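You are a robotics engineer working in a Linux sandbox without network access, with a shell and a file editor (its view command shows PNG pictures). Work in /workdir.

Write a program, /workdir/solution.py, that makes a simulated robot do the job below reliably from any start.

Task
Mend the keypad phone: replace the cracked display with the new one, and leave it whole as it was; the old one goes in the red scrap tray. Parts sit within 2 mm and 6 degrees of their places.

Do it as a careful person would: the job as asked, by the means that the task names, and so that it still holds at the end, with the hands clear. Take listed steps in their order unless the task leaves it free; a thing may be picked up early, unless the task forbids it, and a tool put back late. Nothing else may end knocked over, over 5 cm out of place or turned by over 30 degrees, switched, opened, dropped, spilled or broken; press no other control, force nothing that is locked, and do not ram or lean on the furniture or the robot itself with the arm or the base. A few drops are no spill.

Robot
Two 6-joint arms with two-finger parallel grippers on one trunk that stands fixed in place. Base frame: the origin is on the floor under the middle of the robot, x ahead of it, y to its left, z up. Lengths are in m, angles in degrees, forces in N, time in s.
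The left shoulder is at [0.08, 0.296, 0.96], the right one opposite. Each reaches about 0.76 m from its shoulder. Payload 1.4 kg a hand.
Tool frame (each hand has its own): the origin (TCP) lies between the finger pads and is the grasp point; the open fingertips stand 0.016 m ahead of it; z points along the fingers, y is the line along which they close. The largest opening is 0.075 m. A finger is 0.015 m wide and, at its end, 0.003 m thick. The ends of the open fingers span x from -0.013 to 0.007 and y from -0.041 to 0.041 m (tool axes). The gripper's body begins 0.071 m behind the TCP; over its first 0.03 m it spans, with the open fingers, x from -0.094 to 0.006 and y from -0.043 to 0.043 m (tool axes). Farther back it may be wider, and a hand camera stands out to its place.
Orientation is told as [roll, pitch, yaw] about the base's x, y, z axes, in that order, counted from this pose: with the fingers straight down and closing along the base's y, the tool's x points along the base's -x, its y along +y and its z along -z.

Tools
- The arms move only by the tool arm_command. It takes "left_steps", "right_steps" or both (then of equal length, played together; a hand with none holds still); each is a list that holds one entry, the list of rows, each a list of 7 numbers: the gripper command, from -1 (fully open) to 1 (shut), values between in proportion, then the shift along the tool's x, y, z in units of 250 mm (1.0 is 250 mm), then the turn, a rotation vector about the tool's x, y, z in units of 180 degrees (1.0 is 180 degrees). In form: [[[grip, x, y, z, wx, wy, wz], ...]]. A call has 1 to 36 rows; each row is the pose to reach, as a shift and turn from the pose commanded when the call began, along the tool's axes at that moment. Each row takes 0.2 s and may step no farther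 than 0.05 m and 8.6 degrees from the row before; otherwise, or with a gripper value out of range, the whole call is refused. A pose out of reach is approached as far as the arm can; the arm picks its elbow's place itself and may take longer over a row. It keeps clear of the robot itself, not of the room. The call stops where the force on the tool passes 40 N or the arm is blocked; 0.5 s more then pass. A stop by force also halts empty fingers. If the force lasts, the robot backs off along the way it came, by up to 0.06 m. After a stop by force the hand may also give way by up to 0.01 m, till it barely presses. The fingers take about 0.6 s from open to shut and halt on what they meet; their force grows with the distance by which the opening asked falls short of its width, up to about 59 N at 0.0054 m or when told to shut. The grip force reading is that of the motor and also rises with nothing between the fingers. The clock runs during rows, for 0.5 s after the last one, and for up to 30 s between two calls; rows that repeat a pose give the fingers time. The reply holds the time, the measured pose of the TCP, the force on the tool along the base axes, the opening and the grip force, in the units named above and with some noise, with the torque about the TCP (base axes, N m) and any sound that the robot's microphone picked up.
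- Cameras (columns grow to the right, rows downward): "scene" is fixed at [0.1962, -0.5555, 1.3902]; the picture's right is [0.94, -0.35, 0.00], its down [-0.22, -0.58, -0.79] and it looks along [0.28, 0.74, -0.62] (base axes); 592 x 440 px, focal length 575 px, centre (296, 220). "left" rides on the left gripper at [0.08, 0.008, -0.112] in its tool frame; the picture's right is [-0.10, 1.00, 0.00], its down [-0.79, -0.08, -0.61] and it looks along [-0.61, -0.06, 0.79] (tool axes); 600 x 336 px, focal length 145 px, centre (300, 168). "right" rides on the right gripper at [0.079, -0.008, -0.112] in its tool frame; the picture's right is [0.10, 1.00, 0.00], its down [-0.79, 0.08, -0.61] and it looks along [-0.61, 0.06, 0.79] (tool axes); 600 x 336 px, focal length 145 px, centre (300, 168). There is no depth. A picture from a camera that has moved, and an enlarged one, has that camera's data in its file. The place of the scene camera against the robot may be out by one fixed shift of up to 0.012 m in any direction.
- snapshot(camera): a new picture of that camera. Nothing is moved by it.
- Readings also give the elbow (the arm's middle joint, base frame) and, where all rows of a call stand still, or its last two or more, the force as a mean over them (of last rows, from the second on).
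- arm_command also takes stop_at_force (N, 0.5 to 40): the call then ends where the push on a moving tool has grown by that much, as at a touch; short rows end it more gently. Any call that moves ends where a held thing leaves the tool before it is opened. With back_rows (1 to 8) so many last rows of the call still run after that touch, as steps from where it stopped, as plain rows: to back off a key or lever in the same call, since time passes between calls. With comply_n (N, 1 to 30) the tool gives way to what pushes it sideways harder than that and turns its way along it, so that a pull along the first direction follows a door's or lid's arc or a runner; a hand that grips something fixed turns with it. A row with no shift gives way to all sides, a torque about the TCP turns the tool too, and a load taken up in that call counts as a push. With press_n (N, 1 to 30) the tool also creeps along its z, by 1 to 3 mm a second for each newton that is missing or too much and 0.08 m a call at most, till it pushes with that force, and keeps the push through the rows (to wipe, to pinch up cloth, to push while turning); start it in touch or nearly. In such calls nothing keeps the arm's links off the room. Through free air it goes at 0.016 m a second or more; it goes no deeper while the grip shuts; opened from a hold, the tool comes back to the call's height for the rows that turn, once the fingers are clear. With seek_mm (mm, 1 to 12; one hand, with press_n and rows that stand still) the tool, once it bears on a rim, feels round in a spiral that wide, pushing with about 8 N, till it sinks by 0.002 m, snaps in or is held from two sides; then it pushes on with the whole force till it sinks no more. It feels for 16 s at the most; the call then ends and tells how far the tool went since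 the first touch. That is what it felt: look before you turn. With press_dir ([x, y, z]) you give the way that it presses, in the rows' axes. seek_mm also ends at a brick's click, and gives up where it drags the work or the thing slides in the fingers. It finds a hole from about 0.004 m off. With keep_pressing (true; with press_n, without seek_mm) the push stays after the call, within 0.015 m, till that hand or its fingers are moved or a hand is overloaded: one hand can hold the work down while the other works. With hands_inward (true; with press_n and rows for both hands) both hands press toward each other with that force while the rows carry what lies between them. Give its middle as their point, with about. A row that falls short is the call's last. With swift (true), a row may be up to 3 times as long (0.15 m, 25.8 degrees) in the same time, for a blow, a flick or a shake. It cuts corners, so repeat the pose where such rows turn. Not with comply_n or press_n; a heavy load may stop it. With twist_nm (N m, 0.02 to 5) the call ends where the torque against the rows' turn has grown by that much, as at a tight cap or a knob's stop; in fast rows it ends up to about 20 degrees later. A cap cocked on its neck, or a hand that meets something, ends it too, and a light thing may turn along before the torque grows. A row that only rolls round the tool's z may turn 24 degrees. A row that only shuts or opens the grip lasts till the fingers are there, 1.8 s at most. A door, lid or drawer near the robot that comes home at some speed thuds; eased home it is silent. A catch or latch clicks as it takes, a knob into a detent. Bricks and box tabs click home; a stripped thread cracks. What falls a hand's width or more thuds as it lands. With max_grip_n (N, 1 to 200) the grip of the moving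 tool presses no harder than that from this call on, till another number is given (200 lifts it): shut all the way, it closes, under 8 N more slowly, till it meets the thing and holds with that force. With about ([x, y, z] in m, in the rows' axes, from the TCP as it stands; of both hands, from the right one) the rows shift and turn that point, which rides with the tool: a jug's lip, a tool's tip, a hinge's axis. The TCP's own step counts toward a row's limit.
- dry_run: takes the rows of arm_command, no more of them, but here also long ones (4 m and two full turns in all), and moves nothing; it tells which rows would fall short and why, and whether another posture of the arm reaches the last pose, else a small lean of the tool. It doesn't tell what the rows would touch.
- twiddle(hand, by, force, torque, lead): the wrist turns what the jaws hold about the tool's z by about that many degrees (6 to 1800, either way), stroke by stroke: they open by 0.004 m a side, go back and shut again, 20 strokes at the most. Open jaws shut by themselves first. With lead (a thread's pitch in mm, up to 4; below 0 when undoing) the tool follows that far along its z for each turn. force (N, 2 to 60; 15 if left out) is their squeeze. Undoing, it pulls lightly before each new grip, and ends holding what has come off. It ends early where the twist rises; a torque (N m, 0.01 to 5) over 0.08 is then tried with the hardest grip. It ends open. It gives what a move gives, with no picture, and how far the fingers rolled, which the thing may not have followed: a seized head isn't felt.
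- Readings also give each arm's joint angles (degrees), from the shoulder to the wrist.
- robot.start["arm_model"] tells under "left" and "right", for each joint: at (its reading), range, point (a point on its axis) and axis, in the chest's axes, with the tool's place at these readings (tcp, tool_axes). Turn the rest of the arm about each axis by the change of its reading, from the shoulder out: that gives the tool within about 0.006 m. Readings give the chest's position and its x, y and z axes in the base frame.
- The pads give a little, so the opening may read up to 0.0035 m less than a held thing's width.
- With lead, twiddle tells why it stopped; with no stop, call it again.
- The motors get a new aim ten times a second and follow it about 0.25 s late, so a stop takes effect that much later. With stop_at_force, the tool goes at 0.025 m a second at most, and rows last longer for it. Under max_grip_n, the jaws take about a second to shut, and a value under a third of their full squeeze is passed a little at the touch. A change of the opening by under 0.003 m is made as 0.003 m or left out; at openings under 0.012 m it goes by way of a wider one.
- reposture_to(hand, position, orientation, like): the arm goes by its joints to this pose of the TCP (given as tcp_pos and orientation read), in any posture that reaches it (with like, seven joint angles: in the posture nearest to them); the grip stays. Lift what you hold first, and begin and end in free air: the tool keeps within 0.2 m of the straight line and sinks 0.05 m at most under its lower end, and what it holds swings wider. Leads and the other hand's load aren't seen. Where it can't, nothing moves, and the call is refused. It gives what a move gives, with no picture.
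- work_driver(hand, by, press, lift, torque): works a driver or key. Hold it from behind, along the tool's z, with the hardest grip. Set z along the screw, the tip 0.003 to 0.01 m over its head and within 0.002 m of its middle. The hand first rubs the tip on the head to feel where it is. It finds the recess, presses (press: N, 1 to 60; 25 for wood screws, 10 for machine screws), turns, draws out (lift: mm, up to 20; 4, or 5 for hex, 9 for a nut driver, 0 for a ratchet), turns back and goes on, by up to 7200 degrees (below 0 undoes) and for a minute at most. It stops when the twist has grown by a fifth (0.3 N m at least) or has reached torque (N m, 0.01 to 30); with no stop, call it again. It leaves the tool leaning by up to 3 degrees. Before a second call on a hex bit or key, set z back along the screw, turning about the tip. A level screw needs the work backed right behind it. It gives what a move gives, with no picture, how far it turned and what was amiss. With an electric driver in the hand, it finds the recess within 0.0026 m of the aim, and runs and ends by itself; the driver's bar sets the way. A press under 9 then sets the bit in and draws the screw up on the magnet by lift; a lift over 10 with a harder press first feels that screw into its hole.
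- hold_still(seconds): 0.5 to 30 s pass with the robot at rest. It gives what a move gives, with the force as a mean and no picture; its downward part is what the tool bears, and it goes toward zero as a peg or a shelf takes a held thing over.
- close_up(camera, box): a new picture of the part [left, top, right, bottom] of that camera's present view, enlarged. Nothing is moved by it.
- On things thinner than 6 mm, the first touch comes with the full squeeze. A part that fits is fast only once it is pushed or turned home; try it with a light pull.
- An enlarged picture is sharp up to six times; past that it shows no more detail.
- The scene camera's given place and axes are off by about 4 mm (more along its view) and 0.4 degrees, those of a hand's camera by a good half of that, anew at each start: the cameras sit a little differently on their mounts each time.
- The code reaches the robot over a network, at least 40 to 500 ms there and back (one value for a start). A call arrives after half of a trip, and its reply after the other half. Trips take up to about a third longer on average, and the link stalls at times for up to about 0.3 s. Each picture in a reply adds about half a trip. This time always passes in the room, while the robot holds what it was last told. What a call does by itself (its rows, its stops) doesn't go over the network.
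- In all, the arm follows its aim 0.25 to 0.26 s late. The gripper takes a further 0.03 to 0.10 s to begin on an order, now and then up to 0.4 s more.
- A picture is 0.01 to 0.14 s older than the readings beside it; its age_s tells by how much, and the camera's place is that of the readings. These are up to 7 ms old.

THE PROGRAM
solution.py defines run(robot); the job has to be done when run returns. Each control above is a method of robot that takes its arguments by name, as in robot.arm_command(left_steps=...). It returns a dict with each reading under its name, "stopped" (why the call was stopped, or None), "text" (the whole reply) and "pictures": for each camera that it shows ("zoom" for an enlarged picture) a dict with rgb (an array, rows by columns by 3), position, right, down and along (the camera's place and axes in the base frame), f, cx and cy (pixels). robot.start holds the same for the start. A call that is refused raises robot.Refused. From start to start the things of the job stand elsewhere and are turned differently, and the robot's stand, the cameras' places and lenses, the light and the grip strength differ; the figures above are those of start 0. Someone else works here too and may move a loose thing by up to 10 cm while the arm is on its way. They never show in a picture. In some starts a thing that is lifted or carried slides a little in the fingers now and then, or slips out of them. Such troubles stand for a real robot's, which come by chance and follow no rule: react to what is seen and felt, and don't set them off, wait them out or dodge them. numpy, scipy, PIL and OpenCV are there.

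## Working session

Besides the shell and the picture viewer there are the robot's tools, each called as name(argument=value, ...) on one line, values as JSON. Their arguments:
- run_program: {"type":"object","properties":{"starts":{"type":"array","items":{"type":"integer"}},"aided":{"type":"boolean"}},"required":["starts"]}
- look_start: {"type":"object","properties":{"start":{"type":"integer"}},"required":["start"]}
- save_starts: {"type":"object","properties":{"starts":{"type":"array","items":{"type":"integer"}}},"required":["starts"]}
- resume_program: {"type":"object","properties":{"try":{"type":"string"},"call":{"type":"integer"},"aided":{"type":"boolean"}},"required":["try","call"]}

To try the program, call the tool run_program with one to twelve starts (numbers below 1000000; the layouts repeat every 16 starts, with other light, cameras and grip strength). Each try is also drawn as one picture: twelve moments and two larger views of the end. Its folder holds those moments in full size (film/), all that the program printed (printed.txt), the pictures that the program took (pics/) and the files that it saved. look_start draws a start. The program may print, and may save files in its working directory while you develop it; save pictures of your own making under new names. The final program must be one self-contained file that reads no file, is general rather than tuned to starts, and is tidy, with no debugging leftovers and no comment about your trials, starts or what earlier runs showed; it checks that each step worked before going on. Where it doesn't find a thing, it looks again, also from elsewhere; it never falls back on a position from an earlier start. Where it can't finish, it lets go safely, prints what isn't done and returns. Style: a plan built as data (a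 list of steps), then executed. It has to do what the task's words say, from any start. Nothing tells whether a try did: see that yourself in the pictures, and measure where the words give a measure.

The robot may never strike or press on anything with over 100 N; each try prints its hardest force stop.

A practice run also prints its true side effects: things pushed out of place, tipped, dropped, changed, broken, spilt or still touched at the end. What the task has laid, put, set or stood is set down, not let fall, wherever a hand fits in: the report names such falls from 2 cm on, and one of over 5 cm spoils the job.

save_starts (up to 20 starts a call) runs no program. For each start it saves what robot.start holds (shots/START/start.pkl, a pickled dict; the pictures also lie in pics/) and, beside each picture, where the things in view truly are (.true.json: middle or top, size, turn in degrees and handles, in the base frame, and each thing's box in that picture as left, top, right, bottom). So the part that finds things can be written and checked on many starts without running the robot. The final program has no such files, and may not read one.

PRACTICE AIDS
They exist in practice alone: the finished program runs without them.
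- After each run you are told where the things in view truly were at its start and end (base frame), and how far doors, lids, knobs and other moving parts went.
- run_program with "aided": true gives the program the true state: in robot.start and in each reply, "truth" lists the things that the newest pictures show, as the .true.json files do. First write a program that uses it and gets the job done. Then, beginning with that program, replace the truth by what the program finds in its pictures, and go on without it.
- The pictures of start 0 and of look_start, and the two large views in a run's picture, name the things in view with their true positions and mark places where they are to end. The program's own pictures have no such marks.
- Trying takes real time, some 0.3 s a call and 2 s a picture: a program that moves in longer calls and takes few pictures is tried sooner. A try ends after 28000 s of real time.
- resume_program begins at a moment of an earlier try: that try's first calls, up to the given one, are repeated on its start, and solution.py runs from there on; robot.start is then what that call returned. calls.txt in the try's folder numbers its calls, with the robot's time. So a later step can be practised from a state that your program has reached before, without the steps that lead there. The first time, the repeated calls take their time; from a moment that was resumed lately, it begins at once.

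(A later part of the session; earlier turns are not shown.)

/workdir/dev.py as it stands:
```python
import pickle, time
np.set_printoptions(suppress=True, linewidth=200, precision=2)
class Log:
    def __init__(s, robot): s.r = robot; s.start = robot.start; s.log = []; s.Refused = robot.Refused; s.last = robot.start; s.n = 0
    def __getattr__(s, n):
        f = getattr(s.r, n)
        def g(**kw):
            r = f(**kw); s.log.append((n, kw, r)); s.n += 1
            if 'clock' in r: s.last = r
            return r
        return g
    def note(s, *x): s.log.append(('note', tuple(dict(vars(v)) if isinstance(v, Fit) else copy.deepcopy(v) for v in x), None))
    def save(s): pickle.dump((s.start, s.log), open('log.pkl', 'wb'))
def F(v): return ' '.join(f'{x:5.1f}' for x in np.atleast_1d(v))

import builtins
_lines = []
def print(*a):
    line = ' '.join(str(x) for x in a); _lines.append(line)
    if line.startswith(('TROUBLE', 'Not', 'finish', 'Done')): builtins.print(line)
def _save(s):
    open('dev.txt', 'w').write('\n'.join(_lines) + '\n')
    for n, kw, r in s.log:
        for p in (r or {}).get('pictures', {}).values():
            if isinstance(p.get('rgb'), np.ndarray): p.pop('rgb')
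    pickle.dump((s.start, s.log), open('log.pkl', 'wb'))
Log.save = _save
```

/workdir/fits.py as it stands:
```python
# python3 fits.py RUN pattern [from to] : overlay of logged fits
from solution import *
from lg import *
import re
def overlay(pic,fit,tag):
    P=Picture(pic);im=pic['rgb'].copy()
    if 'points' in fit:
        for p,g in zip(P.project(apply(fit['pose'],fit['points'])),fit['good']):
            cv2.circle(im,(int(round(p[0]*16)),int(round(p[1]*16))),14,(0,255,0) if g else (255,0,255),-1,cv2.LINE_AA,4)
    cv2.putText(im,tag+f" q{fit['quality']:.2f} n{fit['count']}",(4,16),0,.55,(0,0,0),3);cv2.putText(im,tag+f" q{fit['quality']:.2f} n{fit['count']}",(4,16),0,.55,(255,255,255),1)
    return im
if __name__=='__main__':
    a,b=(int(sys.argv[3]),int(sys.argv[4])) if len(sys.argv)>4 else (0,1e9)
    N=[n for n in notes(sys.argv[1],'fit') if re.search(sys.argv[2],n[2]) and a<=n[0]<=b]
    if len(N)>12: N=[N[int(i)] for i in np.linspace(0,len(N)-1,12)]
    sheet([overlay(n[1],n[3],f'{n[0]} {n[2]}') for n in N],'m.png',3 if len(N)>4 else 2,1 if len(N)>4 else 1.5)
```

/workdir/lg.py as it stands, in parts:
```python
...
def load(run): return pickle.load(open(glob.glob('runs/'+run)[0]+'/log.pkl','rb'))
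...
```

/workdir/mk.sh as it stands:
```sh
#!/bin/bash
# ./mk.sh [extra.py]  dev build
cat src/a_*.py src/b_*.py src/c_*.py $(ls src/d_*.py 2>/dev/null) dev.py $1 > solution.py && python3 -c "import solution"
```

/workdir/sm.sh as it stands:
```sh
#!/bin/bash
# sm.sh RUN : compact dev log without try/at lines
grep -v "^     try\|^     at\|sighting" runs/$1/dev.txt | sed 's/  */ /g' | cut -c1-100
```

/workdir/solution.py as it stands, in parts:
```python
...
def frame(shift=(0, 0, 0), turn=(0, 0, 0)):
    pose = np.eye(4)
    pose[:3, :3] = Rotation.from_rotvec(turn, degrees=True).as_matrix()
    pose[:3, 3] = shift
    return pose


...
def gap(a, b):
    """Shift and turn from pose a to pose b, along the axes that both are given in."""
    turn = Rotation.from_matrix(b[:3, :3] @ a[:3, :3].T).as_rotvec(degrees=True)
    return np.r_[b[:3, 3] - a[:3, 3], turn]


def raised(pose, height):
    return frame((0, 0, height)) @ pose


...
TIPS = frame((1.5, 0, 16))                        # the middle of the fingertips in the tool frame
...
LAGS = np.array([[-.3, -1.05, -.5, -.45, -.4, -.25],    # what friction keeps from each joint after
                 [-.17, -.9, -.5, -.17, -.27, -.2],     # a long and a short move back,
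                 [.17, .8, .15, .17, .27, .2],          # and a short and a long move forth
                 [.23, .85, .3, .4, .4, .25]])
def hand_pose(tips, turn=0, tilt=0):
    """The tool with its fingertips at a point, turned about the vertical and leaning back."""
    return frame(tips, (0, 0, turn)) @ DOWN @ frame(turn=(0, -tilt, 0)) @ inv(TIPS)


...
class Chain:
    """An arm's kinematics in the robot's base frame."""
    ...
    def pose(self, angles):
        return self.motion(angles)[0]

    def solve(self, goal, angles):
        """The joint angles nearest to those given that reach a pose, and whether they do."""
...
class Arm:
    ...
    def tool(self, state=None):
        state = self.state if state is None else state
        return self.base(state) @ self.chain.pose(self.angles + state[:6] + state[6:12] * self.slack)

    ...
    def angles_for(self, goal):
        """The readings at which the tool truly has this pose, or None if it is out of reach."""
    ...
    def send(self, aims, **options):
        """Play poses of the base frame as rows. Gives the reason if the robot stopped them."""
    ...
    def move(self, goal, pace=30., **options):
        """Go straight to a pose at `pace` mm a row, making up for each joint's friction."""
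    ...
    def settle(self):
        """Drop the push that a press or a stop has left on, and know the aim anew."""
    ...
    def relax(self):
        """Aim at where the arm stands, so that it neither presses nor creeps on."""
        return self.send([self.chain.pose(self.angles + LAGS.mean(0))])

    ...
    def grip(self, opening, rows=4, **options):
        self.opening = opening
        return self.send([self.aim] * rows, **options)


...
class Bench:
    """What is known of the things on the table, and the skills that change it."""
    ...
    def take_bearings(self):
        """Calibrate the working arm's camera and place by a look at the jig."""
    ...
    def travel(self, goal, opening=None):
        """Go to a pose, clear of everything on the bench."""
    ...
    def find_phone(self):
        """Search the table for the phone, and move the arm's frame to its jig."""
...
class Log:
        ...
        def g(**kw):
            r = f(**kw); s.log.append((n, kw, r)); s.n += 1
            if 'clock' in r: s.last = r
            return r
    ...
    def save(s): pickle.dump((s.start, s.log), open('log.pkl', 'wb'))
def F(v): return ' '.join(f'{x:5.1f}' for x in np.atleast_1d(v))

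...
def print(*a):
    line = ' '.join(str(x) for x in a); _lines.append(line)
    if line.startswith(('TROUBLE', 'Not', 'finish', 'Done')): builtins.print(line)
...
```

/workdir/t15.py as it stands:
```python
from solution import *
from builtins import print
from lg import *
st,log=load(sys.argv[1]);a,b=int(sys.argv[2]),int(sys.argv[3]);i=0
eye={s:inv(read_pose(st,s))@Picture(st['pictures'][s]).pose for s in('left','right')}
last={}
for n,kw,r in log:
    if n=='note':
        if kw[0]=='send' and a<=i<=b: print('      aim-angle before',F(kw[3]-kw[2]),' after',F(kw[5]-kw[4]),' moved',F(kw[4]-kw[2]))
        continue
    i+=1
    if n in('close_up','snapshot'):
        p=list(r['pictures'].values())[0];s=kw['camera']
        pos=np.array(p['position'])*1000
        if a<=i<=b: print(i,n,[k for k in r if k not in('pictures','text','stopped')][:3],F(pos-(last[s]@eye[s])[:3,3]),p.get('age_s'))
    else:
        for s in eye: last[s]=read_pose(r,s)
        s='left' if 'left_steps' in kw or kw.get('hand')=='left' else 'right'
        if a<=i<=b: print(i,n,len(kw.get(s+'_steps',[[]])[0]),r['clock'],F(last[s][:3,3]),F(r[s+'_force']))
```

View /workdir/m.png

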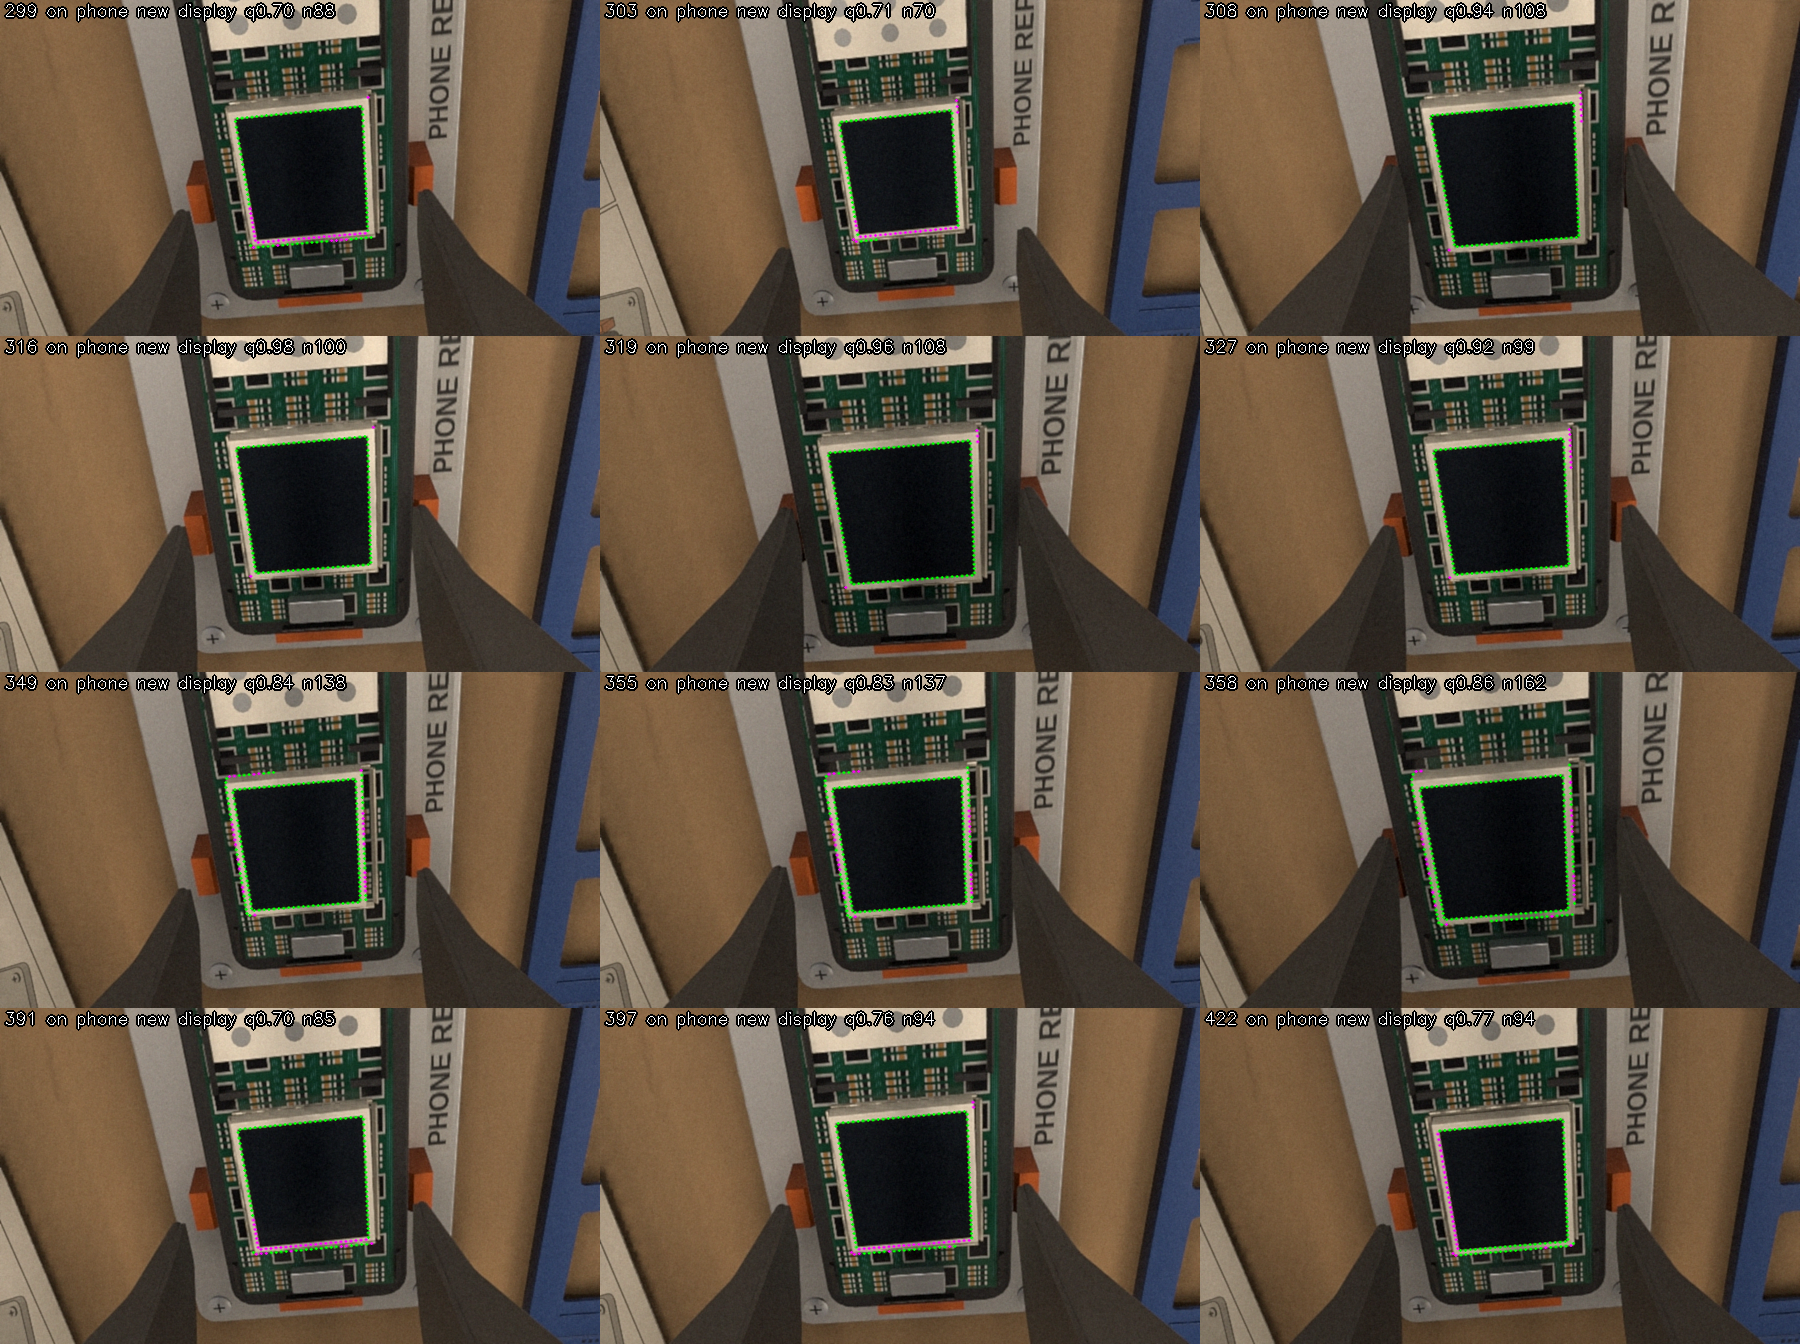

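```bash
cd /workdir && sed -n '/put_on new/,$p' runs/032_start84/dev.txt | sed 's/  */ /g' | sed -n '/held/,/TROUBLE/p' | head -60; python3 t15.py 032_start84 289 299 | cut -c1-150
```

```text
 held 0.2 -0.0 -0.4 -0.1 -0.2 -0.1 0.99
 try 0.5 -1.0 -0.8 -0.2 0.1 -0.1
 at 0.5 -0.6 -0.9 -0.2 0.3 -0.0 0.86
 offered 1.0 1.1 0.5 0.3 -0.1 -0.1 0.86 0.89 8.0
 on phone 1.3 0.4 1.5 0.3 -0.2 0.3 0.7
TROUBLE 299 the new display did not go home
 held 0.3 -0.0 0.5 0.0 -0.2 -0.1 0.9
 try 0.3 -0.4 0.4 -0.1 0.0 -0.1
 at 0.2 -0.5 0.3 -0.1 0.3 -0.1 0.87
 offered 0.8 0.4 0.7 -0.0 -0.0 -0.1 0.85 0.94 5.7
 on phone 2.0 2.0 1.4 -0.1 -0.3 -0.3 0.84
TROUBLE 349 the new display did not go home
 held 0.1 0.0 -0.4 0.1 -2.1 0.2 0.93
 try -0.4 0.0 -2.5 -0.1 -0.0 -0.1
 at -0.5 -0.2 -3.4 -0.2 0.2 -0.2 0.86
 try 1.0 2.1 5.9 0.3 -0.2 -0.1
 try 0.1 -0.1 -1.3 0.0 0.0 0.0
 at 0.4 -0.3 -1.3 0.0 0.1 -0.0 0.88
 offered 1.0 1.0 0.5 0.3 -0.4 -0.0 0.85 0.89 6.9
 on phone 1.3 0.4 1.5 0.4 -0.4 0.4 0.7
TROUBLE 391 the new display did not go home
 held 0.3 0.0 -0.3 -0.1 -1.6 0.2 0.99
 try 0.3 -0.4 -2.1 -0.2 -0.1 0.1
 at 0.0 0.1 -2.5 -0.2 0.1 0.1 0.85
 try -0.2 0.0 0.6 0.0 0.0 0.1
 at -0.3 -0.0 0.8 -0.0 0.1 0.2 0.88
 offered 0.1 0.9 0.4 0.1 -0.1 0.1 0.84 0.87 5.9
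 on phone 0.6 -0.0 1.4 0.1 -0.8 0.1 0.77
TROUBLE 422 the new display did not go home
289 close_up ['3.20 times; it has an f, cx and cy of its own']  -0.7  -1.4  -0.1 0.049
290 arm_command 4 452.6 497.1  55.6 800.5   1.6  -0.4   1.1
      aim-angle before   0.1   0.9  -0.7   0.4   0.4   0.3  after   0.1   0.7   0.9  -1.0   0.4   0.1  moved   0.1   1.0   0.3  -1.5  -0.0   0.2
291 close_up ['3.19 times; it has an f, cx and cy of its own']  -0.9  -1.6  -0.1 0.036
292 arm_command 5 454.9 497.2  58.2 791.1   1.2  -1.3   1.0
      aim-angle before   0.1   0.7   0.9  -1.0   0.4   0.1  after  -0.3   0.6   0.5  -0.7   0.4  -0.2  moved  -0.3   0.5   1.2  -1.7  -0.0  -0.1
293 close_up ['3.20 times; it has an f, cx and cy of its own']  -0.7  -1.6   0.1 0.034
294 arm_command 6 457.3 498.9  57.8 787.5  -0.3  -0.4   8.0
      aim-angle before  -0.3   0.6   0.5  -0.7   0.4  -0.2  after  -0.3   2.1   1.0  -2.1   0.5  -0.2  moved  -0.1   0.1   0.6  -1.3  -0.1  -0.1
295 close_up ['3.20 times; it has an f, cx and cy of its own']  -0.8  -1.8   0.0 0.021
296 arm_command 1 458.7 498.4  56.8 788.8  -1.4   0.5  -0.4
      aim-angle before  -0.3   2.1   1.0  -2.1   0.5  -0.2  after  -0.1  -0.0   0.0  -0.3   0.2   0.0  moved   0.1  -0.1  -0.1   0.2  -0.2  -0.0
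297 arm_command 4 460.4 498.7  57.1 788.6   0.0  -0.1   0.7
      aim-angle before  -0.1  -0.0   0.0  -0.3   0.2   0.0  after  -0.0  -0.0  -0.0  -0.2   0.2   0.0  moved  -0.0   0.0   0.0  -0.1  -0.0  -0.0
298 arm_command 7 462.4 498.3  57.3 810.1   0.0   0.2  -1.3
      aim-angle before  -0.0  -0.0  -0.0  -0.2   0.2   0.0  after  -0.1  -1.3  -0.8   0.9   0.1   0.0  moved   0.0  -1.6  -2.0   3.8   0.1   0.0
299 close_up ['4.51 times; it has an f, cx and cy of its own']  -0.6  -0.9   0.1 0.04
```

```bash
cd /workdir && for s in 85 88 91 92 93 97 98; do echo == $s; grep -h -B1 -A1 "offered" runs/032_start$s/dev.txt | sed 's/  */ /g' | grep -v "^--" | awk '/^ at|^ try/{a=$2" "$3" "$4} /offered/{print "at",a,"->",$2,$3,$4,"|",$5,$6,$7,"|",$8,$9,$10}' | head -14; done
```

```text
== 85
at 0.0 -0.5 0.0 -> 0.2 -0.2 0.2 | 0.0 -0.3 -0.3 | 0.87 0.92 5.8
at -0.5 -0.5 0.3 -> 0.7 0.9 1.1 | 0.2 0.0 -0.0 | 0.85 1.0 7.1
at -0.8 0.1 -0.3 -> -0.1 0.5 0.8 | 0.0 -0.1 -0.0 | 0.82 0.89 7.1
at -0.1 0.2 -0.2 -> -0.8 1.2 0.8 | 0.3 0.3 0.0 | 0.87 0.86 5.4
at -0.3 -0.1 1.2 -> -1.1 1.3 3.5 | 0.3 -0.5 0.1 | 0.9 0.97 8.3
at 0.5 -0.4 -1.9 -> -0.0 -0.1 0.9 | 0.5 0.1 -0.0 | 0.95 0.8 4.3
at -0.2 -0.9 -0.1 -> -0.8 -0.1 0.8 | 0.1 0.0 0.1 | 0.96 0.99 7.2
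at -0.7 -0.7 -1.9 -> -0.0 0.3 1.4 | 0.2 -0.1 0.0 | 0.94 1.0 6.8
== 88
at 0.8 -0.1 -1.1 -> 0.6 0.4 0.0 | 0.1 -0.1 -0.0 | 0.86 0.95 6.8
at -0.1 0.1 -1.2 -> -0.1 0.6 0.9 | -0.1 0.3 0.0 | 0.77 0.96 6.9
at -0.7 0.1 0.9 -> 0.1 0.7 0.2 | 0.1 -0.4 0.1 | 0.89 0.81 6.5
at -0.3 -0.8 0.2 -> -0.0 0.3 0.9 | -0.1 0.4 -0.2 | 0.85 0.95 7.6
at 0.3 -0.3 -0.9 -> 0.7 0.3 0.6 | -0.0 0.1 -0.0 | 0.92 0.94 5.7
at 0.2 0.4 -0.2 -> 0.6 1.0 3.0 | -0.2 0.1 -0.0 | 0.92 0.93 6.5
at 0.2 0.3 1.0 -> 0.1 0.2 0.8 | -0.1 0.2 0.0 | 0.93 0.96 4.7
at 0.5 0.5 0.3 -> 0.2 -0.3 0.9 | -0.1 0.1 -0.0 | 0.92 0.95 5.9
at 0.5 0.5 0.3 -> 0.5 0.1 1.6 | 0.5 0.1 -0.1 | 0.91 0.93 0.5
at 0.2 0.8 0.6 -> 0.2 0.7 3.0 | -0.1 0.1 0.0 | 0.89 0.94 7.7
at 0.0 0.5 0.7 -> 0.2 0.9 3.0 | 0.1 0.1 -0.0 | 0.89 0.97 7.1
at -0.2 0.4 0.7 -> -0.0 0.2 1.2 | 0.1 -0.0 0.0 | 0.93 0.95 6.1
at 0.1 0.1 -1.1 -> 0.9 1.1 3.1 | 0.1 -0.0 0.1 | 0.82 0.94 8.0
at -0.3 -0.5 -1.3 -> 0.5 0.3 1.0 | -0.2 0.3 -0.0 | 0.92 0.94 6.4
== 91
at -0.5 0.5 -0.1 -> -0.2 0.5 0.2 | 0.0 -0.2 0.2 | 0.85 0.95 7.8
at -0.4 0.3 1.2 -> -0.2 0.4 0.7 | 0.2 -0.2 -0.0 | 0.82 0.94 6.3
at -0.2 -0.0 -0.1 -> 0.6 0.8 -0.4 | 0.1 -0.7 0.1 | 0.87 0.85 6.6
at 0.7 0.3 1.9 -> 0.5 0.0 0.4 | -0.2 -1.3 0.0 | 0.88 0.79 7.2
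at 0.1 -0.2 0.3 -> 0.6 0.1 0.7 | 0.2 -0.1 -0.1 | 0.91 0.98 5.9
at -0.0 -0.3 1.5 -> -0.1 0.4 1.2 | 0.1 -0.8 -0.1 | 0.96 1.0 6.7
at 0.4 -0.9 0.7 -> 0.2 0.2 1.8 | -0.0 0.9 0.0 | 0.87 0.99 6.7
== 92
at -0.5 -0.7 -1.7 -> -0.5 0.3 -0.8 | 0.2 0.0 0.1 | 0.85 0.96 2.6
at -0.2 0.7 0.1 -> 0.9 0.3 1.4 | 0.2 -0.8 0.0 | 0.85 0.81 7.4
at 0.0 -0.2 -0.1 -> 0.3 0.8 0.3 | 0.1 0.1 -0.1 | 0.84 0.92 5.0
at -0.2 0.2 -0.9 -> -0.2 0.1 1.2 | 0.4 0.1 -0.0 | 0.94 0.83 4.6
at 0.4 -0.3 -1.3 -> -0.5 -0.2 0.5 | -0.1 0.5 0.1 | 0.91 0.99 7.5
== 93
at -0.1 -0.2 1.2 -> 0.9 0.8 0.3 | 0.1 -0.1 0.1 | 0.81 0.89 7.3
at 0.2 0.6 1.6 -> 0.6 0.5 1.5 | 0.3 -0.4 0.2 | 0.91 0.79 7.6
at -0.4 -0.3 -1.1 -> -0.6 0.0 -0.3 | 0.1 0.2 -0.1 | 0.83 0.92 7.6
at 0.6 0.2 0.3 -> -0.1 1.9 3.2 | 0.2 -0.5 -0.0 | 0.88 0.91 7.4
at -0.3 -0.6 -0.6 -> -0.2 -0.2 2.1 | 0.4 -2.1 0.0 | 0.89 0.88 6.7
at 0.6 0.5 1.3 -> -0.9 0.3 1.5 | 0.1 1.6 -0.1 | 0.87 0.99 8.5
at -0.7 0.7 -0.1 -> -0.5 0.2 1.0 | 0.1 -0.5 -0.2 | 0.94 1.0 7.5
== 97
at 0.3 0.2 0.2 -> 0.3 0.4 0.4 | -0.1 -0.1 0.1 | 0.9 0.97 7.3
at -0.3 -0.7 0.6 -> -0.1 0.4 0.3 | -0.1 0.2 0.0 | 0.87 0.91 9.2
at -0.4 -0.2 -1.0 -> 0.2 0.4 -0.5 | 0.1 -0.7 0.1 | 0.92 0.86 7.4
at 0.2 -0.1 -0.8 -> 0.6 0.2 0.8 | -0.2 0.3 0.0 | 0.88 0.96 7.4
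at 0.3 0.2 0.4 -> 0.2 0.4 1.0 | 0.1 -0.3 0.2 | 0.96 1.0 7.3
at 0.3 -0.7 0.0 -> 0.1 -0.0 1.1 | 0.2 0.4 -0.0 | 0.94 0.99 7.7
== 98
at 0.1 0.0 -0.2 -> 0.6 0.2 -0.2 | 0.1 -0.0 -0.1 | 0.85 0.94 8.2
at 0.2 -0.3 -0.2 -> -0.2 0.5 0.6 | -0.1 0.3 -0.1 | 0.75 0.93 9.4
at -0.5 -0.1 -1.2 -> 0.3 0.6 0.2 | 0.2 -0.1 -0.2 | 0.79 0.75 8.2
at 0.2 0.3 1.4 -> -0.1 0.1 0.6 | 0.1 -0.1 -0.2 | 0.9 0.95 7.7
at -0.5 0.1 1.0 -> -0.2 0.4 1.2 | 0.0 -0.7 0.0 | 0.95 0.98 10.0
at 0.7 0.2 1.5 -> -0.2 0.1 0.4 | -0.0 0.1 0.0 | 0.93 0.98 9.6
```

```bash
cd /workdir && python3 t15.py 032_start84 341 348 | cut -c1-150;  python3 t15.py 032_start84 416 421 | cut -c1-150; ./sm.sh 032_start85 | sed -n '/put_on new/,/put_on ret/p' | head -12;  ./sm.sh 032_start91 | sed -n '/put_on keypad/,/put_on cover/p' | head -12; python3 fits.py 032_start84 "held|on phone" 342 349
```

```text
341 close_up ['3.19 times; it has an f, cx and cy of its own']  -0.6  -1.8   0.4 0.049
342 arm_command 4 519.2 496.3  55.9 791.4  -1.1   1.2   2.0
      aim-angle before   0.4   0.9  -0.9   0.4   0.5   0.1  after   0.1   0.8   0.5  -0.7   0.3   0.3  moved   0.1   0.7   0.0  -1.0   0.0   0.1
343 close_up ['3.19 times; it has an f, cx and cy of its own']  -0.6  -1.1   0.3 0.024
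344 arm_command 6 521.7 497.2  55.1 787.0  -1.5   1.8   5.7
      aim-angle before   0.1   0.8   0.5  -0.7   0.3   0.3  after   0.1   1.9   1.5  -2.8   0.3   0.3  moved   0.0   0.5   0.0  -0.7  -0.0   0.0
345 close_up ['3.19 times; it has an f, cx and cy of its own']  -1.1  -1.5   0.1 0.048
346 arm_command 1 523.2 496.7  55.5 789.8  -7.3   3.2  -0.3
      aim-angle before   0.1   1.9   1.5  -2.8   0.3   0.3  after   0.1  -0.0   0.4  -0.9   0.2   0.0  moved  -0.1  -0.1  -0.5   0.9  -0.2  -0.0
347 arm_command 4 524.8 499.0  54.2 791.5  -1.4   0.9   0.5
      aim-angle before   0.1  -0.0   0.4  -0.9   0.2   0.0  after   0.0  -0.0   0.8  -0.8   0.2   0.1  moved   0.0   0.0  -0.4  -0.1  -0.0  -0.0
348 arm_command 7 526.9 498.0  55.2 815.2   0.5   0.4  -2.5
      aim-angle before   0.0  -0.0   0.8  -0.8   0.2   0.1  after   0.1  -1.2  -0.6   0.3   0.2   0.1  moved  -0.1  -1.7  -2.4   4.4   0.0  -0.0
416 close_up ['3.20 times; it has an f, cx and cy of its own']  -0.7  -1.2  -0.1 0.032
417 arm_command 6 611.0 498.4  56.7 787.9   0.4   0.2   5.9
      aim-angle before  -0.2   0.9   0.1  -0.4  -0.2  -0.4  after  -0.2   1.9   1.1  -2.3  -0.1  -0.3  moved  -0.0   0.6   0.1  -0.8  -0.0  -0.1
418 close_up ['3.20 times; it has an f, cx and cy of its own']  -1.1  -1.3  -0.1 0.03
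419 arm_command 1 612.4 497.6  55.9 789.6   1.3  -1.3  -0.3
      aim-angle before  -0.2   1.9   1.1  -2.3  -0.1  -0.3  after  -0.1   0.0   0.1  -0.5   0.0  -0.0  moved   0.1  -0.1  -0.2   0.4  -0.0   0.0
420 arm_command 4 614.1 499.0  56.5 789.2  -2.1   0.6   0.8
      aim-angle before  -0.1   0.0   0.1  -0.5   0.0  -0.0  after  -0.0  -0.0   0.1  -0.2   0.0   0.0  moved  -0.1   0.0   0.0  -0.3  -0.0  -0.0
421 arm_command 7 616.1 498.1  56.5 812.2   5.5  -1.4  -1.7
      aim-angle before  -0.0  -0.0   0.1  -0.2   0.0   0.0  after  -0.1  -1.3  -0.7   0.7  -0.0   0.0  moved   0.1  -1.6  -2.3   4.1   0.0  -0.0
put_on new display 225 319.3 51
 carry new display left 0.0 -5.0 0.0 15.1
 grip 32.2 -0.5 0.1 0.1 0.2 0.0 0.2
 pull -2.3 16 
 held -0.1 0.0 0.3 -0.0 0.4 -0.1 1.0
 offered 0.2 -0.2 0.2 0.0 -0.3 -0.3 0.87 0.92 5.8
 on phone -0.5 0.0 1.5 -0.1 -0.5 -0.2 0.78
TROUBLE 254 the new display did not go home
put_on new display 254 364.5 54
 carry new display left 0.0 -15.0 0.0 15.1
 on phone -0.9 0.0 1.2 -0.1 -0.1 -0.2 0.93
 on phone -1.0 0.0 1.1 -0.0 -0.1 -0.1 0.93
put_on keypad 320 550.6 53
 carry keypad left 0.0 0.0 0.0 5.6
 grip 32.8 0.7 1.4 0.9 0.1 0.1 -0.1
 pull -1.9 16 
 held 0.3 -0.0 -0.2 0.0 -0.1 0.1 0.77
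 offered 0.6 0.8 -0.4 0.1 -0.7 0.1 0.87 0.85 6.6
 on phone -0.3 0.6 1.3 0.6 -0.2 0.1 0.84
TROUBLE 365 the keypad did not go home
put_on keypad 365 618.7 58
 carry keypad left 0.0 -5.0 0.0 8.8
 on phone -0.3 0.6 1.2 0.8 -0.2 0.1 0.82
 on phone -0.4 0.7 1.0 1.0 -0.3 0.2 0.84
```

View /workdir/m.png

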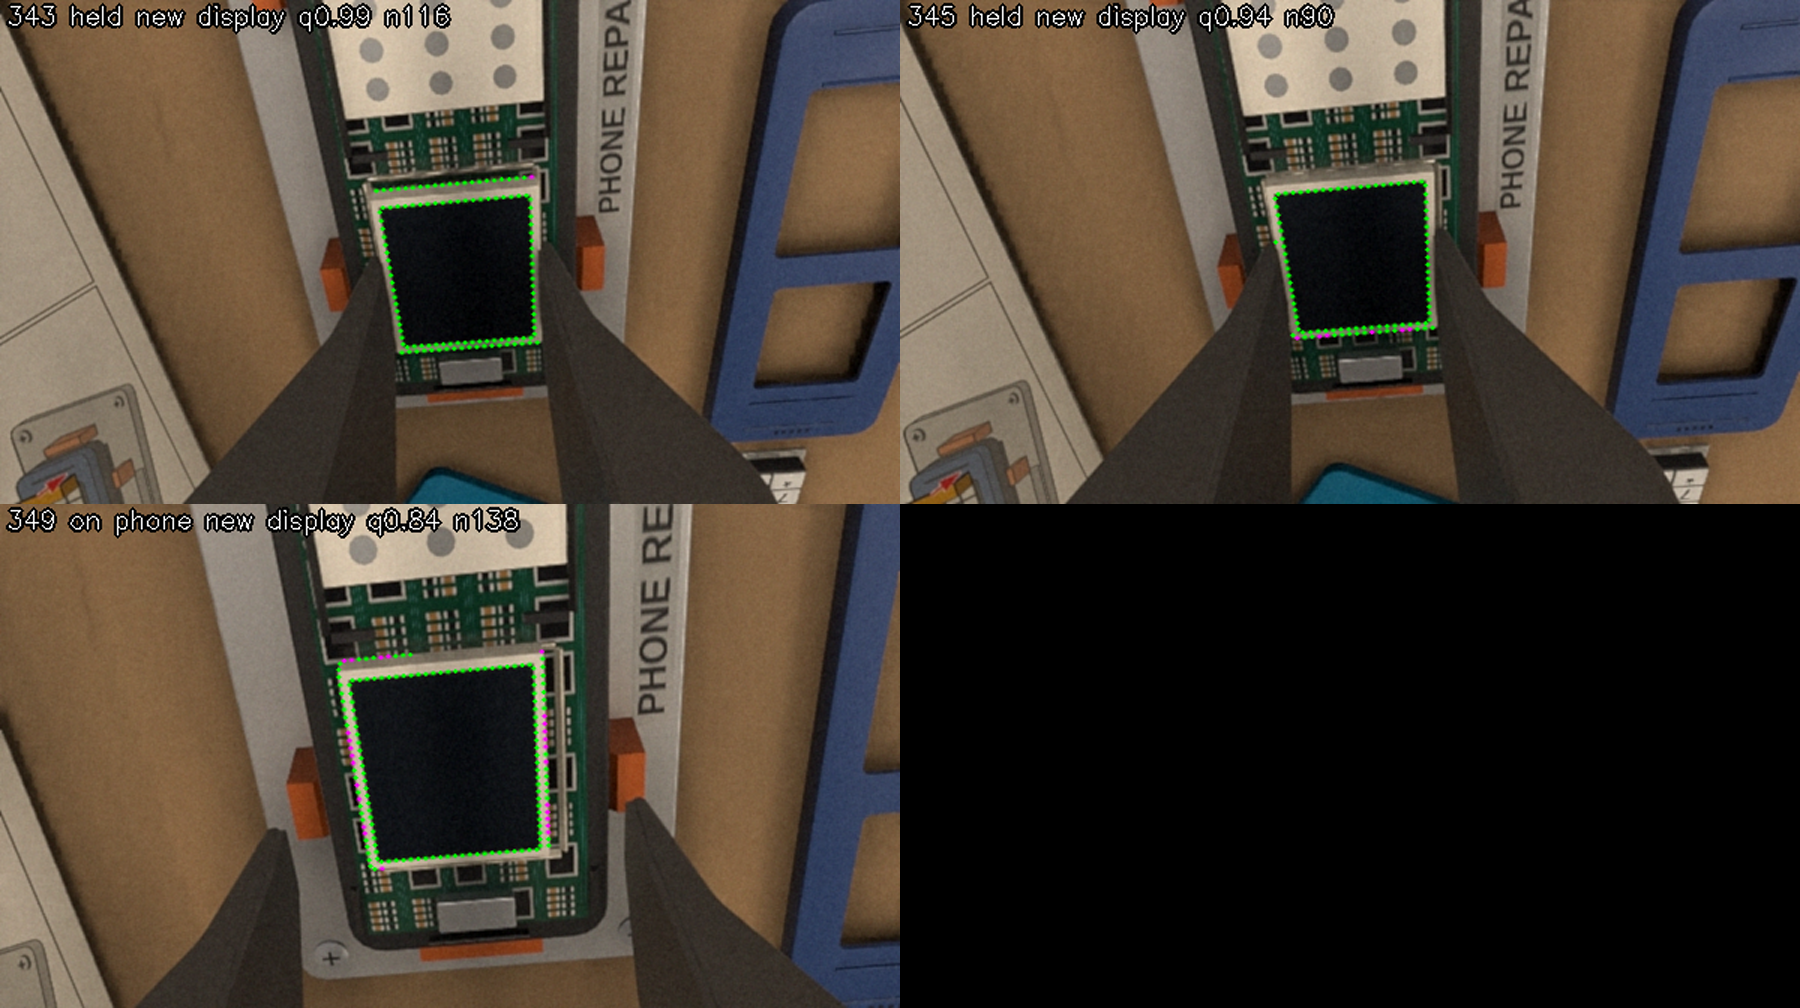

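```bash
cd /workdir && cat > t16.py <<'E'
from solution import *
from builtins import print
from lg import *
import collections
R=collections.defaultdict(list)
for d in sorted(glob.glob('runs/'+sys.argv[1])):
    st,log=load(d[5:]);C={s:Chain(st,s) for s in('left','right')}
    S=[kw for n,kw,r in log if n=='note' and kw[0]=='send']
    def disp(k):
        a,b=C[k[1]].pose(k[2])@TIPS,C[k[1]].pose(k[4])@TIPS
        o=a[:2,3]-C[k[1]].points[0,:2];o/=np.linalg.norm(o);g=gap(a,b)
        return [g[:2]@o,g[:2]@[-o[1],o[0]],g[2]]
    for p,k,n in zip(S,S[1:],S[2:]):
        if k[6]==1 and np.abs(k[5]-k[3]).max()>.3:
            kind=('loaded' if p[9][2]>4 and n[6]==4 and n[8]>k[8]+5 else 'release' if n[8]>k[8]+5 else 'free grip' if n[8]<k[8]-5 else 'free')
            R[kind].append(disp(k)+disp(n)+list(k[4]-k[2])[1:4]+list(k[5]-k[3])[1:4])
for k,v in R.items():
    v=np.array(v);print(k,len(v));print(' mean',F(v.mean(0)));print(' sd  ',F(v.std(0)));print(' max ',F(np.abs(v).max(0)))
E
python3 t16.py '03[12]*'
```

```text
free grip 140
 mean  -0.1  -0.1   0.6   0.4   0.0   0.0  -0.0  -0.1   0.2  -0.9  -0.4   0.5
 sd     0.5   0.8   0.5   0.6   0.5   0.5   0.1   0.1   0.1   0.2   0.4   0.3
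 max    1.7   2.3   2.7   2.5   1.8   2.6   0.2   0.7   0.6   1.5   2.0   1.3
loaded 129
 mean  -0.3  -0.1   1.1   0.5   0.0  -0.1  -0.1  -0.1   0.3  -1.7  -0.7   1.8
 sd     0.5   0.7   0.6   0.7   0.4   0.4   0.1   0.1   0.2   0.7   0.5   0.7
 max    1.6   2.1   2.8   4.5   1.2   2.1   0.5   0.6   0.9   2.8   2.1   3.1
free 199
 mean   0.1  -0.3   1.0  -0.5   0.2   5.1  -0.0  -0.2   0.2  -1.1  -0.4   0.5
 sd     0.7   0.8   0.9   2.2   1.5   6.1   0.1   0.2   0.2   0.4   0.5   0.4
 max    3.7   2.6   5.8   7.5   3.6  38.6   0.4   1.1   0.8   1.8   1.6   1.4
release 1
 mean   0.2   0.3   0.6   0.0  -0.6  -0.4   0.0  -0.2   0.2  -2.3  -0.5   1.6
 sd     0.0   0.0   0.0   0.0   0.0   0.0   0.0   0.0   0.0   0.0   0.0   0.0
 max    0.2   0.3   0.6   0.0   0.6   0.4   0.0   0.2   0.2   2.3   0.5   1.6
```

```bash
cd /workdir && cat > x2.py <<'E'
def run(robot):
    robot = Log(robot); b = Bench(robot); out = []
    try:
        b.find_phone(); b.take_bearings(); arm = b.arm
        rng = np.random.default_rng(0)
        def blend(target, rows, blip=False):
            a = arm.chain.solve(arm.aim, arm.angles)[0]
            aims = [arm.chain.pose(a + (target(a) - a) * k / rows) for k in range(1, rows + 1)]
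            if blip: aims = aims + [aims[-1] @ frame(turn=(0, 0, .8)), aims[-1]]
            arm.send(aims)
        m = LAGS.mean(0)
        V = [lambda: arm.relax(),
             lambda: blend(lambda a: arm.angles + m, 6),
             lambda: blend(lambda a: np.where([0, 1, 0, 0, 0, 0], arm.angles + m + .3, a), 3),
             lambda: arm.settle(),
             lambda: blend(lambda a: arm.angles + np.clip(a - arm.angles, [-9, -.5, -.3, -.7, -9, -9], [9, .5, .2, .7, 9, 9]), 4),
             lambda: arm.send([raised(arm.aim, d * (5 if loaded else 1.2)) for d in (.5, 1, 1.5, 2)]),
             ]
        for loaded in (0, 1):
            b.travel(hand_pose((0, -90, 30), 180 * (0 if abs(arm.angles_for(hand_pose((0, -90, 30), 0))[5] if arm.angles_for(hand_pose((0, -90, 30), 0)) is not None else 999) < 110 else 1)), 40)
            base = arm.tool()
            for rep in range(10):
                for v, f in enumerate(V):
                    g = frame(np.r_[rng.normal(0, 1, 2), -25 if loaded else 0]) @ base
                    arm.move(raised(g, 8), 6); arm.move(g, 3)
                    if loaded: arm.send([raised(arm.aim, -d) for d in np.arange(3, 19, 3)])
                    a0, f0 = arm.angles.copy(), arm.force[2]; f(); a1, f1 = arm.angles.copy(), arm.force[2]
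                    arm.grip(70 - arm.opening, 5); a2 = arm.angles.copy()
                    out.append((loaded, v, a0, a1, a2, f0, f1, arm.force[2]))
    finally:
        pickle.dump((arm.chain.__dict__, out), open('exp.pkl', 'wb')); robot.save()
E
./mk.sh x2.py; cat > t17.py <<'E'
from solution import *
from builtins import print
import sys,glob
O=[]
for f in glob.glob('runs/'+sys.argv[1]+'/exp.pkl'):
    d,out=pickle.load(open(f,'rb'));C=Chain.__new__(Chain);C.__dict__=d
    def disp(a,b):
        a,b=C.pose(a)@TIPS,C.pose(b)@TIPS;o=a[:2,3]-C.points[0,:2];o/=np.linalg.norm(o);g=gap(a,b)
        return [g[:2]@o,g[:2]@[-o[1],o[0]],g[2]]
    O+=[[l,v]+disp(a0,a1)+disp(a1,a2)+disp(a0,a2)+list(f) for l,v,a0,a1,a2,*f in out]
O=np.array(O)
for l in(0,1):
  for v in sorted(set(O[:,1])):
    o=O[(O[:,0]==l)&(O[:,1]==v)][:,2:]
    if len(o): print(l,int(v),len(o),'mean',F(o.mean(0)),'| sd',F(o.std(0)[:9]))
E
```

```text
(no output)
```

run_program(starts=[84,93], aided=true)

```text
start 84: the program ran to its end; ended at 874 s after 551 calls; force stops 0; side effects: none; picture: runs/033_start84/film.png
truly, at the start (base frame, m): new display middle [0.509, 0.215, 0.755], turned -119.0 degrees; keypad middle [0.5, 0.01, 0.775], turned -90.0 degrees; keypad phone body middle [0.5, 0.035, 0.766], turned -90.0 degrees; blue front cover middle [0.5, 0.035, 0.774], turned -90.0 degrees; yellow guard middle [0.5, 0.088, 0.773], turned -90.0 degrees; yellow guard middle [0.5, -0.018, 0.773], turned -90.0 degrees; cracked display middle [0.5, 0.059, 0.771], turned -90.0 degrees; red scrap tray inside top [0.52, -0.265, 0.744], turned -90.0 degrees; display rest board middle [0.509, 0.215, 0.746], turned -123.0 degrees; red scrap tray middle [0.52, -0.265,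 0.751], turned -90.0 degrees; phone repair leaflet middle [0.688, 0.001, 0.873], turned -90.0 degrees
truly, at the end (base frame, m): new display middle [0.509, 0.215, 0.755], turned -119.0 degrees; keypad middle [0.5, 0.01, 0.775], turned -90.0 degrees; keypad phone body middle [0.5, 0.035, 0.766], turned -90.0 degrees; steel retainer middle [0.5, 0.054, 0.772], turned -90.0 degrees; blue front cover middle [0.5, 0.035, 0.774], turned -90.0 degrees; yellow guard middle [0.5, 0.088, 0.773], turned -90.0 degrees; yellow guard middle [0.5, -0.018, 0.773], turned -90.0 degrees; cracked display middle [0.5, 0.059, 0.771], turned -90.0 degrees; red scrap tray inside top [0.52, -0.265, 0.744], turned -90.0 degrees; display rest board middle [0.509, 0.215, 0.746], turned -123.0 degrees; phone repair leaflet middle [0.688, 0.001, 0.873], turned -90.0 degrees; aluminium plunger middle [0.396, -0.591, 0.781], turned -90.0 degrees; red scrap tray middle [0.52, -0.265, 0.751], turned -90.0 degrees; aluminium plunger middle [0.452, -0.591, 0.781], turned -90.0 degrees; aluminium plunger middle [0.396, -0.643, 0.781], turned -90.0 degrees; green cartridge middle [0.508, -0.591, 0.789], turned -90.0 degrees

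start 93: the program ran to its end; ended at 994 s after 551 calls; force stops 0; side effects: none; picture: runs/033_start93/film.png
truly, at the start (base frame, m): new display middle [0.406, 0.118, 0.755], turned -91.0 degrees; keypad middle [0.45, -0.09, 0.775], turned -90.0 degrees; keypad phone body middle [0.45, -0.065, 0.766], turned -90.0 degrees; blue front cover middle [0.45, -0.065, 0.774], turned -90.0 degrees; yellow guard middle [0.45, -0.012, 0.773], turned -90.0 degrees; yellow guard middle [0.45, -0.118, 0.773], turned -90.0 degrees; cracked display middle [0.45, -0.041, 0.771], turned -90.0 degrees; red scrap tray inside top [0.47, -0.365, 0.744], turned -90.0 degrees; display rest board middle [0.406, 0.118, 0.746], turned -95.0 degrees; red scrap tray middle [0.47, -0.365, 0.751], turned -90.0 degrees; phone repair leaflet middle [0.635, -0.049, 0.873], turned -90.0 degrees
truly, at the end (base frame, m): new display middle [0.406, 0.118, 0.755], turned -91.0 degrees; keypad middle [0.45, -0.09, 0.775], turned -90.0 degrees; keypad phone body middle [0.45, -0.065, 0.766], turned -90.0 degrees; steel retainer middle [0.45, -0.046, 0.772], turned -90.0 degrees; blue front cover middle [0.45, -0.065, 0.774], turned -90.0 degrees; yellow guard middle [0.45, -0.012, 0.773], turned -90.0 degrees; yellow guard middle [0.45, -0.118, 0.773], turned -90.0 degrees; cracked display middle [0.45, -0.041, 0.771], turned -90.0 degrees; red scrap tray inside top [0.47, -0.365, 0.744], turned -90.0 degrees; display rest board middle [0.406, 0.118, 0.746], turned -95.0 degrees; phone repair leaflet middle [0.635, -0.049, 0.873], turned -90.0 degrees; red scrap tray middle [0.47, -0.365, 0.751], turned -90.0 degrees; aluminium plunger middle [0.346, -0.691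, 0.781], turned -90.0 degrees; aluminium plunger middle [0.402, -0.691, 0.781], turned -90.0 degrees; green cartridge middle [0.458, -0.691, 0.789], turned -90.0 degrees; aluminium plunger middle [0.346, -0.743, 0.781], turned -90.0 degrees
```

```bash
cd /workdir && python3 t17.py '033*'
```

```text
0 0 20 mean  -0.4   0.1   0.6   1.0  -0.2   0.1   0.6  -0.1   0.7   0.9  -0.3  -0.1 | sd   0.5   0.5   0.4   1.2   0.3   1.2   1.1   0.6   1.2
0 1 20 mean   0.7   0.2   0.5   0.0   0.1  -0.1   0.7   0.3   0.4   0.8  -0.2  -0.2 | sd   0.8   0.5   1.2   0.5   0.3   0.5   1.0   0.5   1.5
0 2 20 mean   0.3   0.1  -0.4   0.1  -0.0  -0.2   0.4   0.1  -0.6   0.9   0.1   0.1 | sd   1.4   0.6   1.5   0.6   0.4   0.4   1.4   0.6   1.5
0 3 20 mean  -0.5   0.4   0.7   1.0  -0.1   0.2   0.6   0.3   0.9   1.1  -0.1   0.1 | sd   0.6   0.6   0.5   0.8   0.4   0.4   0.6   0.5   0.6
0 4 20 mean   0.7   0.0  -0.7   0.1  -0.1  -0.5   0.8  -0.1  -1.2   0.8   0.3   0.4 | sd   1.1   0.4   0.9   0.9   0.3   0.8   1.1   0.4   1.1
0 5 20 mean  -0.2   0.1   0.0  -0.3   0.1  -0.4  -0.5   0.2  -0.4   0.9   0.3   0.5 | sd   0.8   0.3   0.5   0.5   0.3   0.6   1.1   0.3   0.9
1 0 20 mean  -0.3   0.2   1.8   0.8  -0.1   0.1   0.5   0.1   1.9   6.3   0.3   0.5 | sd   1.2   0.5   1.4   1.2   0.3   0.6   1.4   0.6   1.6
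1 1 20 mean   0.3   0.3   1.7   0.3  -0.0  -0.1   0.6   0.3   1.6   6.4   0.1   0.3 | sd   0.8   0.8   0.8   0.9   0.7   0.6   1.1   0.8   0.8
1 2 20 mean   0.6   0.1   1.1  -0.0  -0.3  -0.1   0.6  -0.1   1.0   6.1   2.3   2.0 | sd   0.6   0.3   0.5   0.8   0.4   0.2   1.1   0.5   0.5
1 3 20 mean  -0.8   0.3   1.5   0.8  -0.3   0.1  -0.0   0.0   1.6   6.1  -0.0   0.3 | sd   0.5   0.7   0.5   1.3   1.0   0.3   1.3   0.9   0.6
1 4 20 mean   0.2  -0.0   1.0   0.1   0.1  -0.0   0.3   0.1   1.0   6.3   1.6   2.0 | sd   0.4   0.3   0.5   0.9   0.6   0.2   0.9   0.8   0.4
1 5 20 mean  -0.0  -0.0   0.7   0.7   0.3   0.2   0.6   0.3   0.9   6.2   2.7   3.0 | sd   0.2   0.3   0.2   2.8   2.3   0.3   2.7   2.2   0.3
```

```bash
cd /workdir && cat > t18.py <<'E'
from solution import *
from builtins import print
from lg import *
V=[]
for d in sorted(glob.glob('runs/'+sys.argv[1])):
    st,log=load(d[5:]);C={s:Chain(st,s) for s in('left','right')}
    S=[kw for n,kw,r in log if n=='note' and kw[0]=='send']
    for k in S:
        a,b=C[k[1]].pose(k[2])@TIPS,C[k[1]].pose(k[4])@TIPS
        c,e=C[k[1]].pose(k[3])@TIPS,C[k[1]].pose(k[5])@TIPS
        g=gap(c,e)
        if np.abs(g[:2]).max()<.05 and g[2]<-17:
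            o=a[:2,3]-C[k[1]].points[0,:2];r=np.linalg.norm(o);o/=r;g=gap(a,b)
            V.append([g[:2]@o,g[:2]@[-o[1],o[0]],g[2],r,a[2,3]-c[2,3],b[2,3]-e[2,3]])
V=np.array(V);print(len(V),F(V.mean(0)),'|',F(V.std(0)))
for lo,hi in((0,3),(3,4.5),(4.5,6),(6,9),(9,30)):
    v=V[(-V[:,2]>lo)&(-V[:,2]<=hi)]
    if len(v):print(lo,hi,len(v),F(v.mean(0)),'|',F(v.std(0)))
E
python3 t18.py '033*'; python3 t18.py '03[12]*'
```

```text
120   0.6  -0.1  -6.2 463.4   7.1  18.9 |   1.1   0.5   3.5  19.1   2.0   3.7
0 3 32   0.6   0.0  -1.9 481.9   6.1  22.1 |   0.7   0.4   0.6   2.1   1.4   1.3
3 4.5 22   0.3  -0.1  -3.7 482.4   8.3  22.6 |   1.0   0.4   0.5   2.0   1.1   1.0
4.5 6 3   0.0   0.1  -5.4 484.0  10.5  23.1 |   0.6   0.3   0.5   0.7   0.3   0.2
6 9 28   1.1  -0.2  -8.1 448.0   5.8  15.7 |   1.2   0.5   0.6  13.3   2.5   2.7
9 30 35   0.4  -0.2 -10.2 445.1   8.1  15.9 |   1.2   0.5   0.7   1.5   1.3   1.1
77   0.5  -0.0  -7.3 451.7   7.0  19.9 |   0.6   0.5   3.6  34.7   2.6   2.7
0 3 1   1.1  -0.2  -2.8 440.9   6.4  21.6 |   0.0   0.0   0.0   0.0   0.0   0.0
3 4.5 16   1.0   0.0  -4.0 469.1   6.3  20.3 |   0.7   0.3   0.3  29.5   3.8   3.7
4.5 6 24   0.5  -0.1  -5.2 448.7   6.5  19.4 |   0.6   0.3   0.4  36.6   3.1   3.2
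6 9 19   0.2  -0.2  -7.4 451.7   8.1  19.8 |   0.4   0.4   0.8  28.4   0.8   1.6
9 30 17   0.3   0.1 -13.3 440.1   7.2  20.2 |   0.5   0.7   1.7  37.5   1.0   1.0
```

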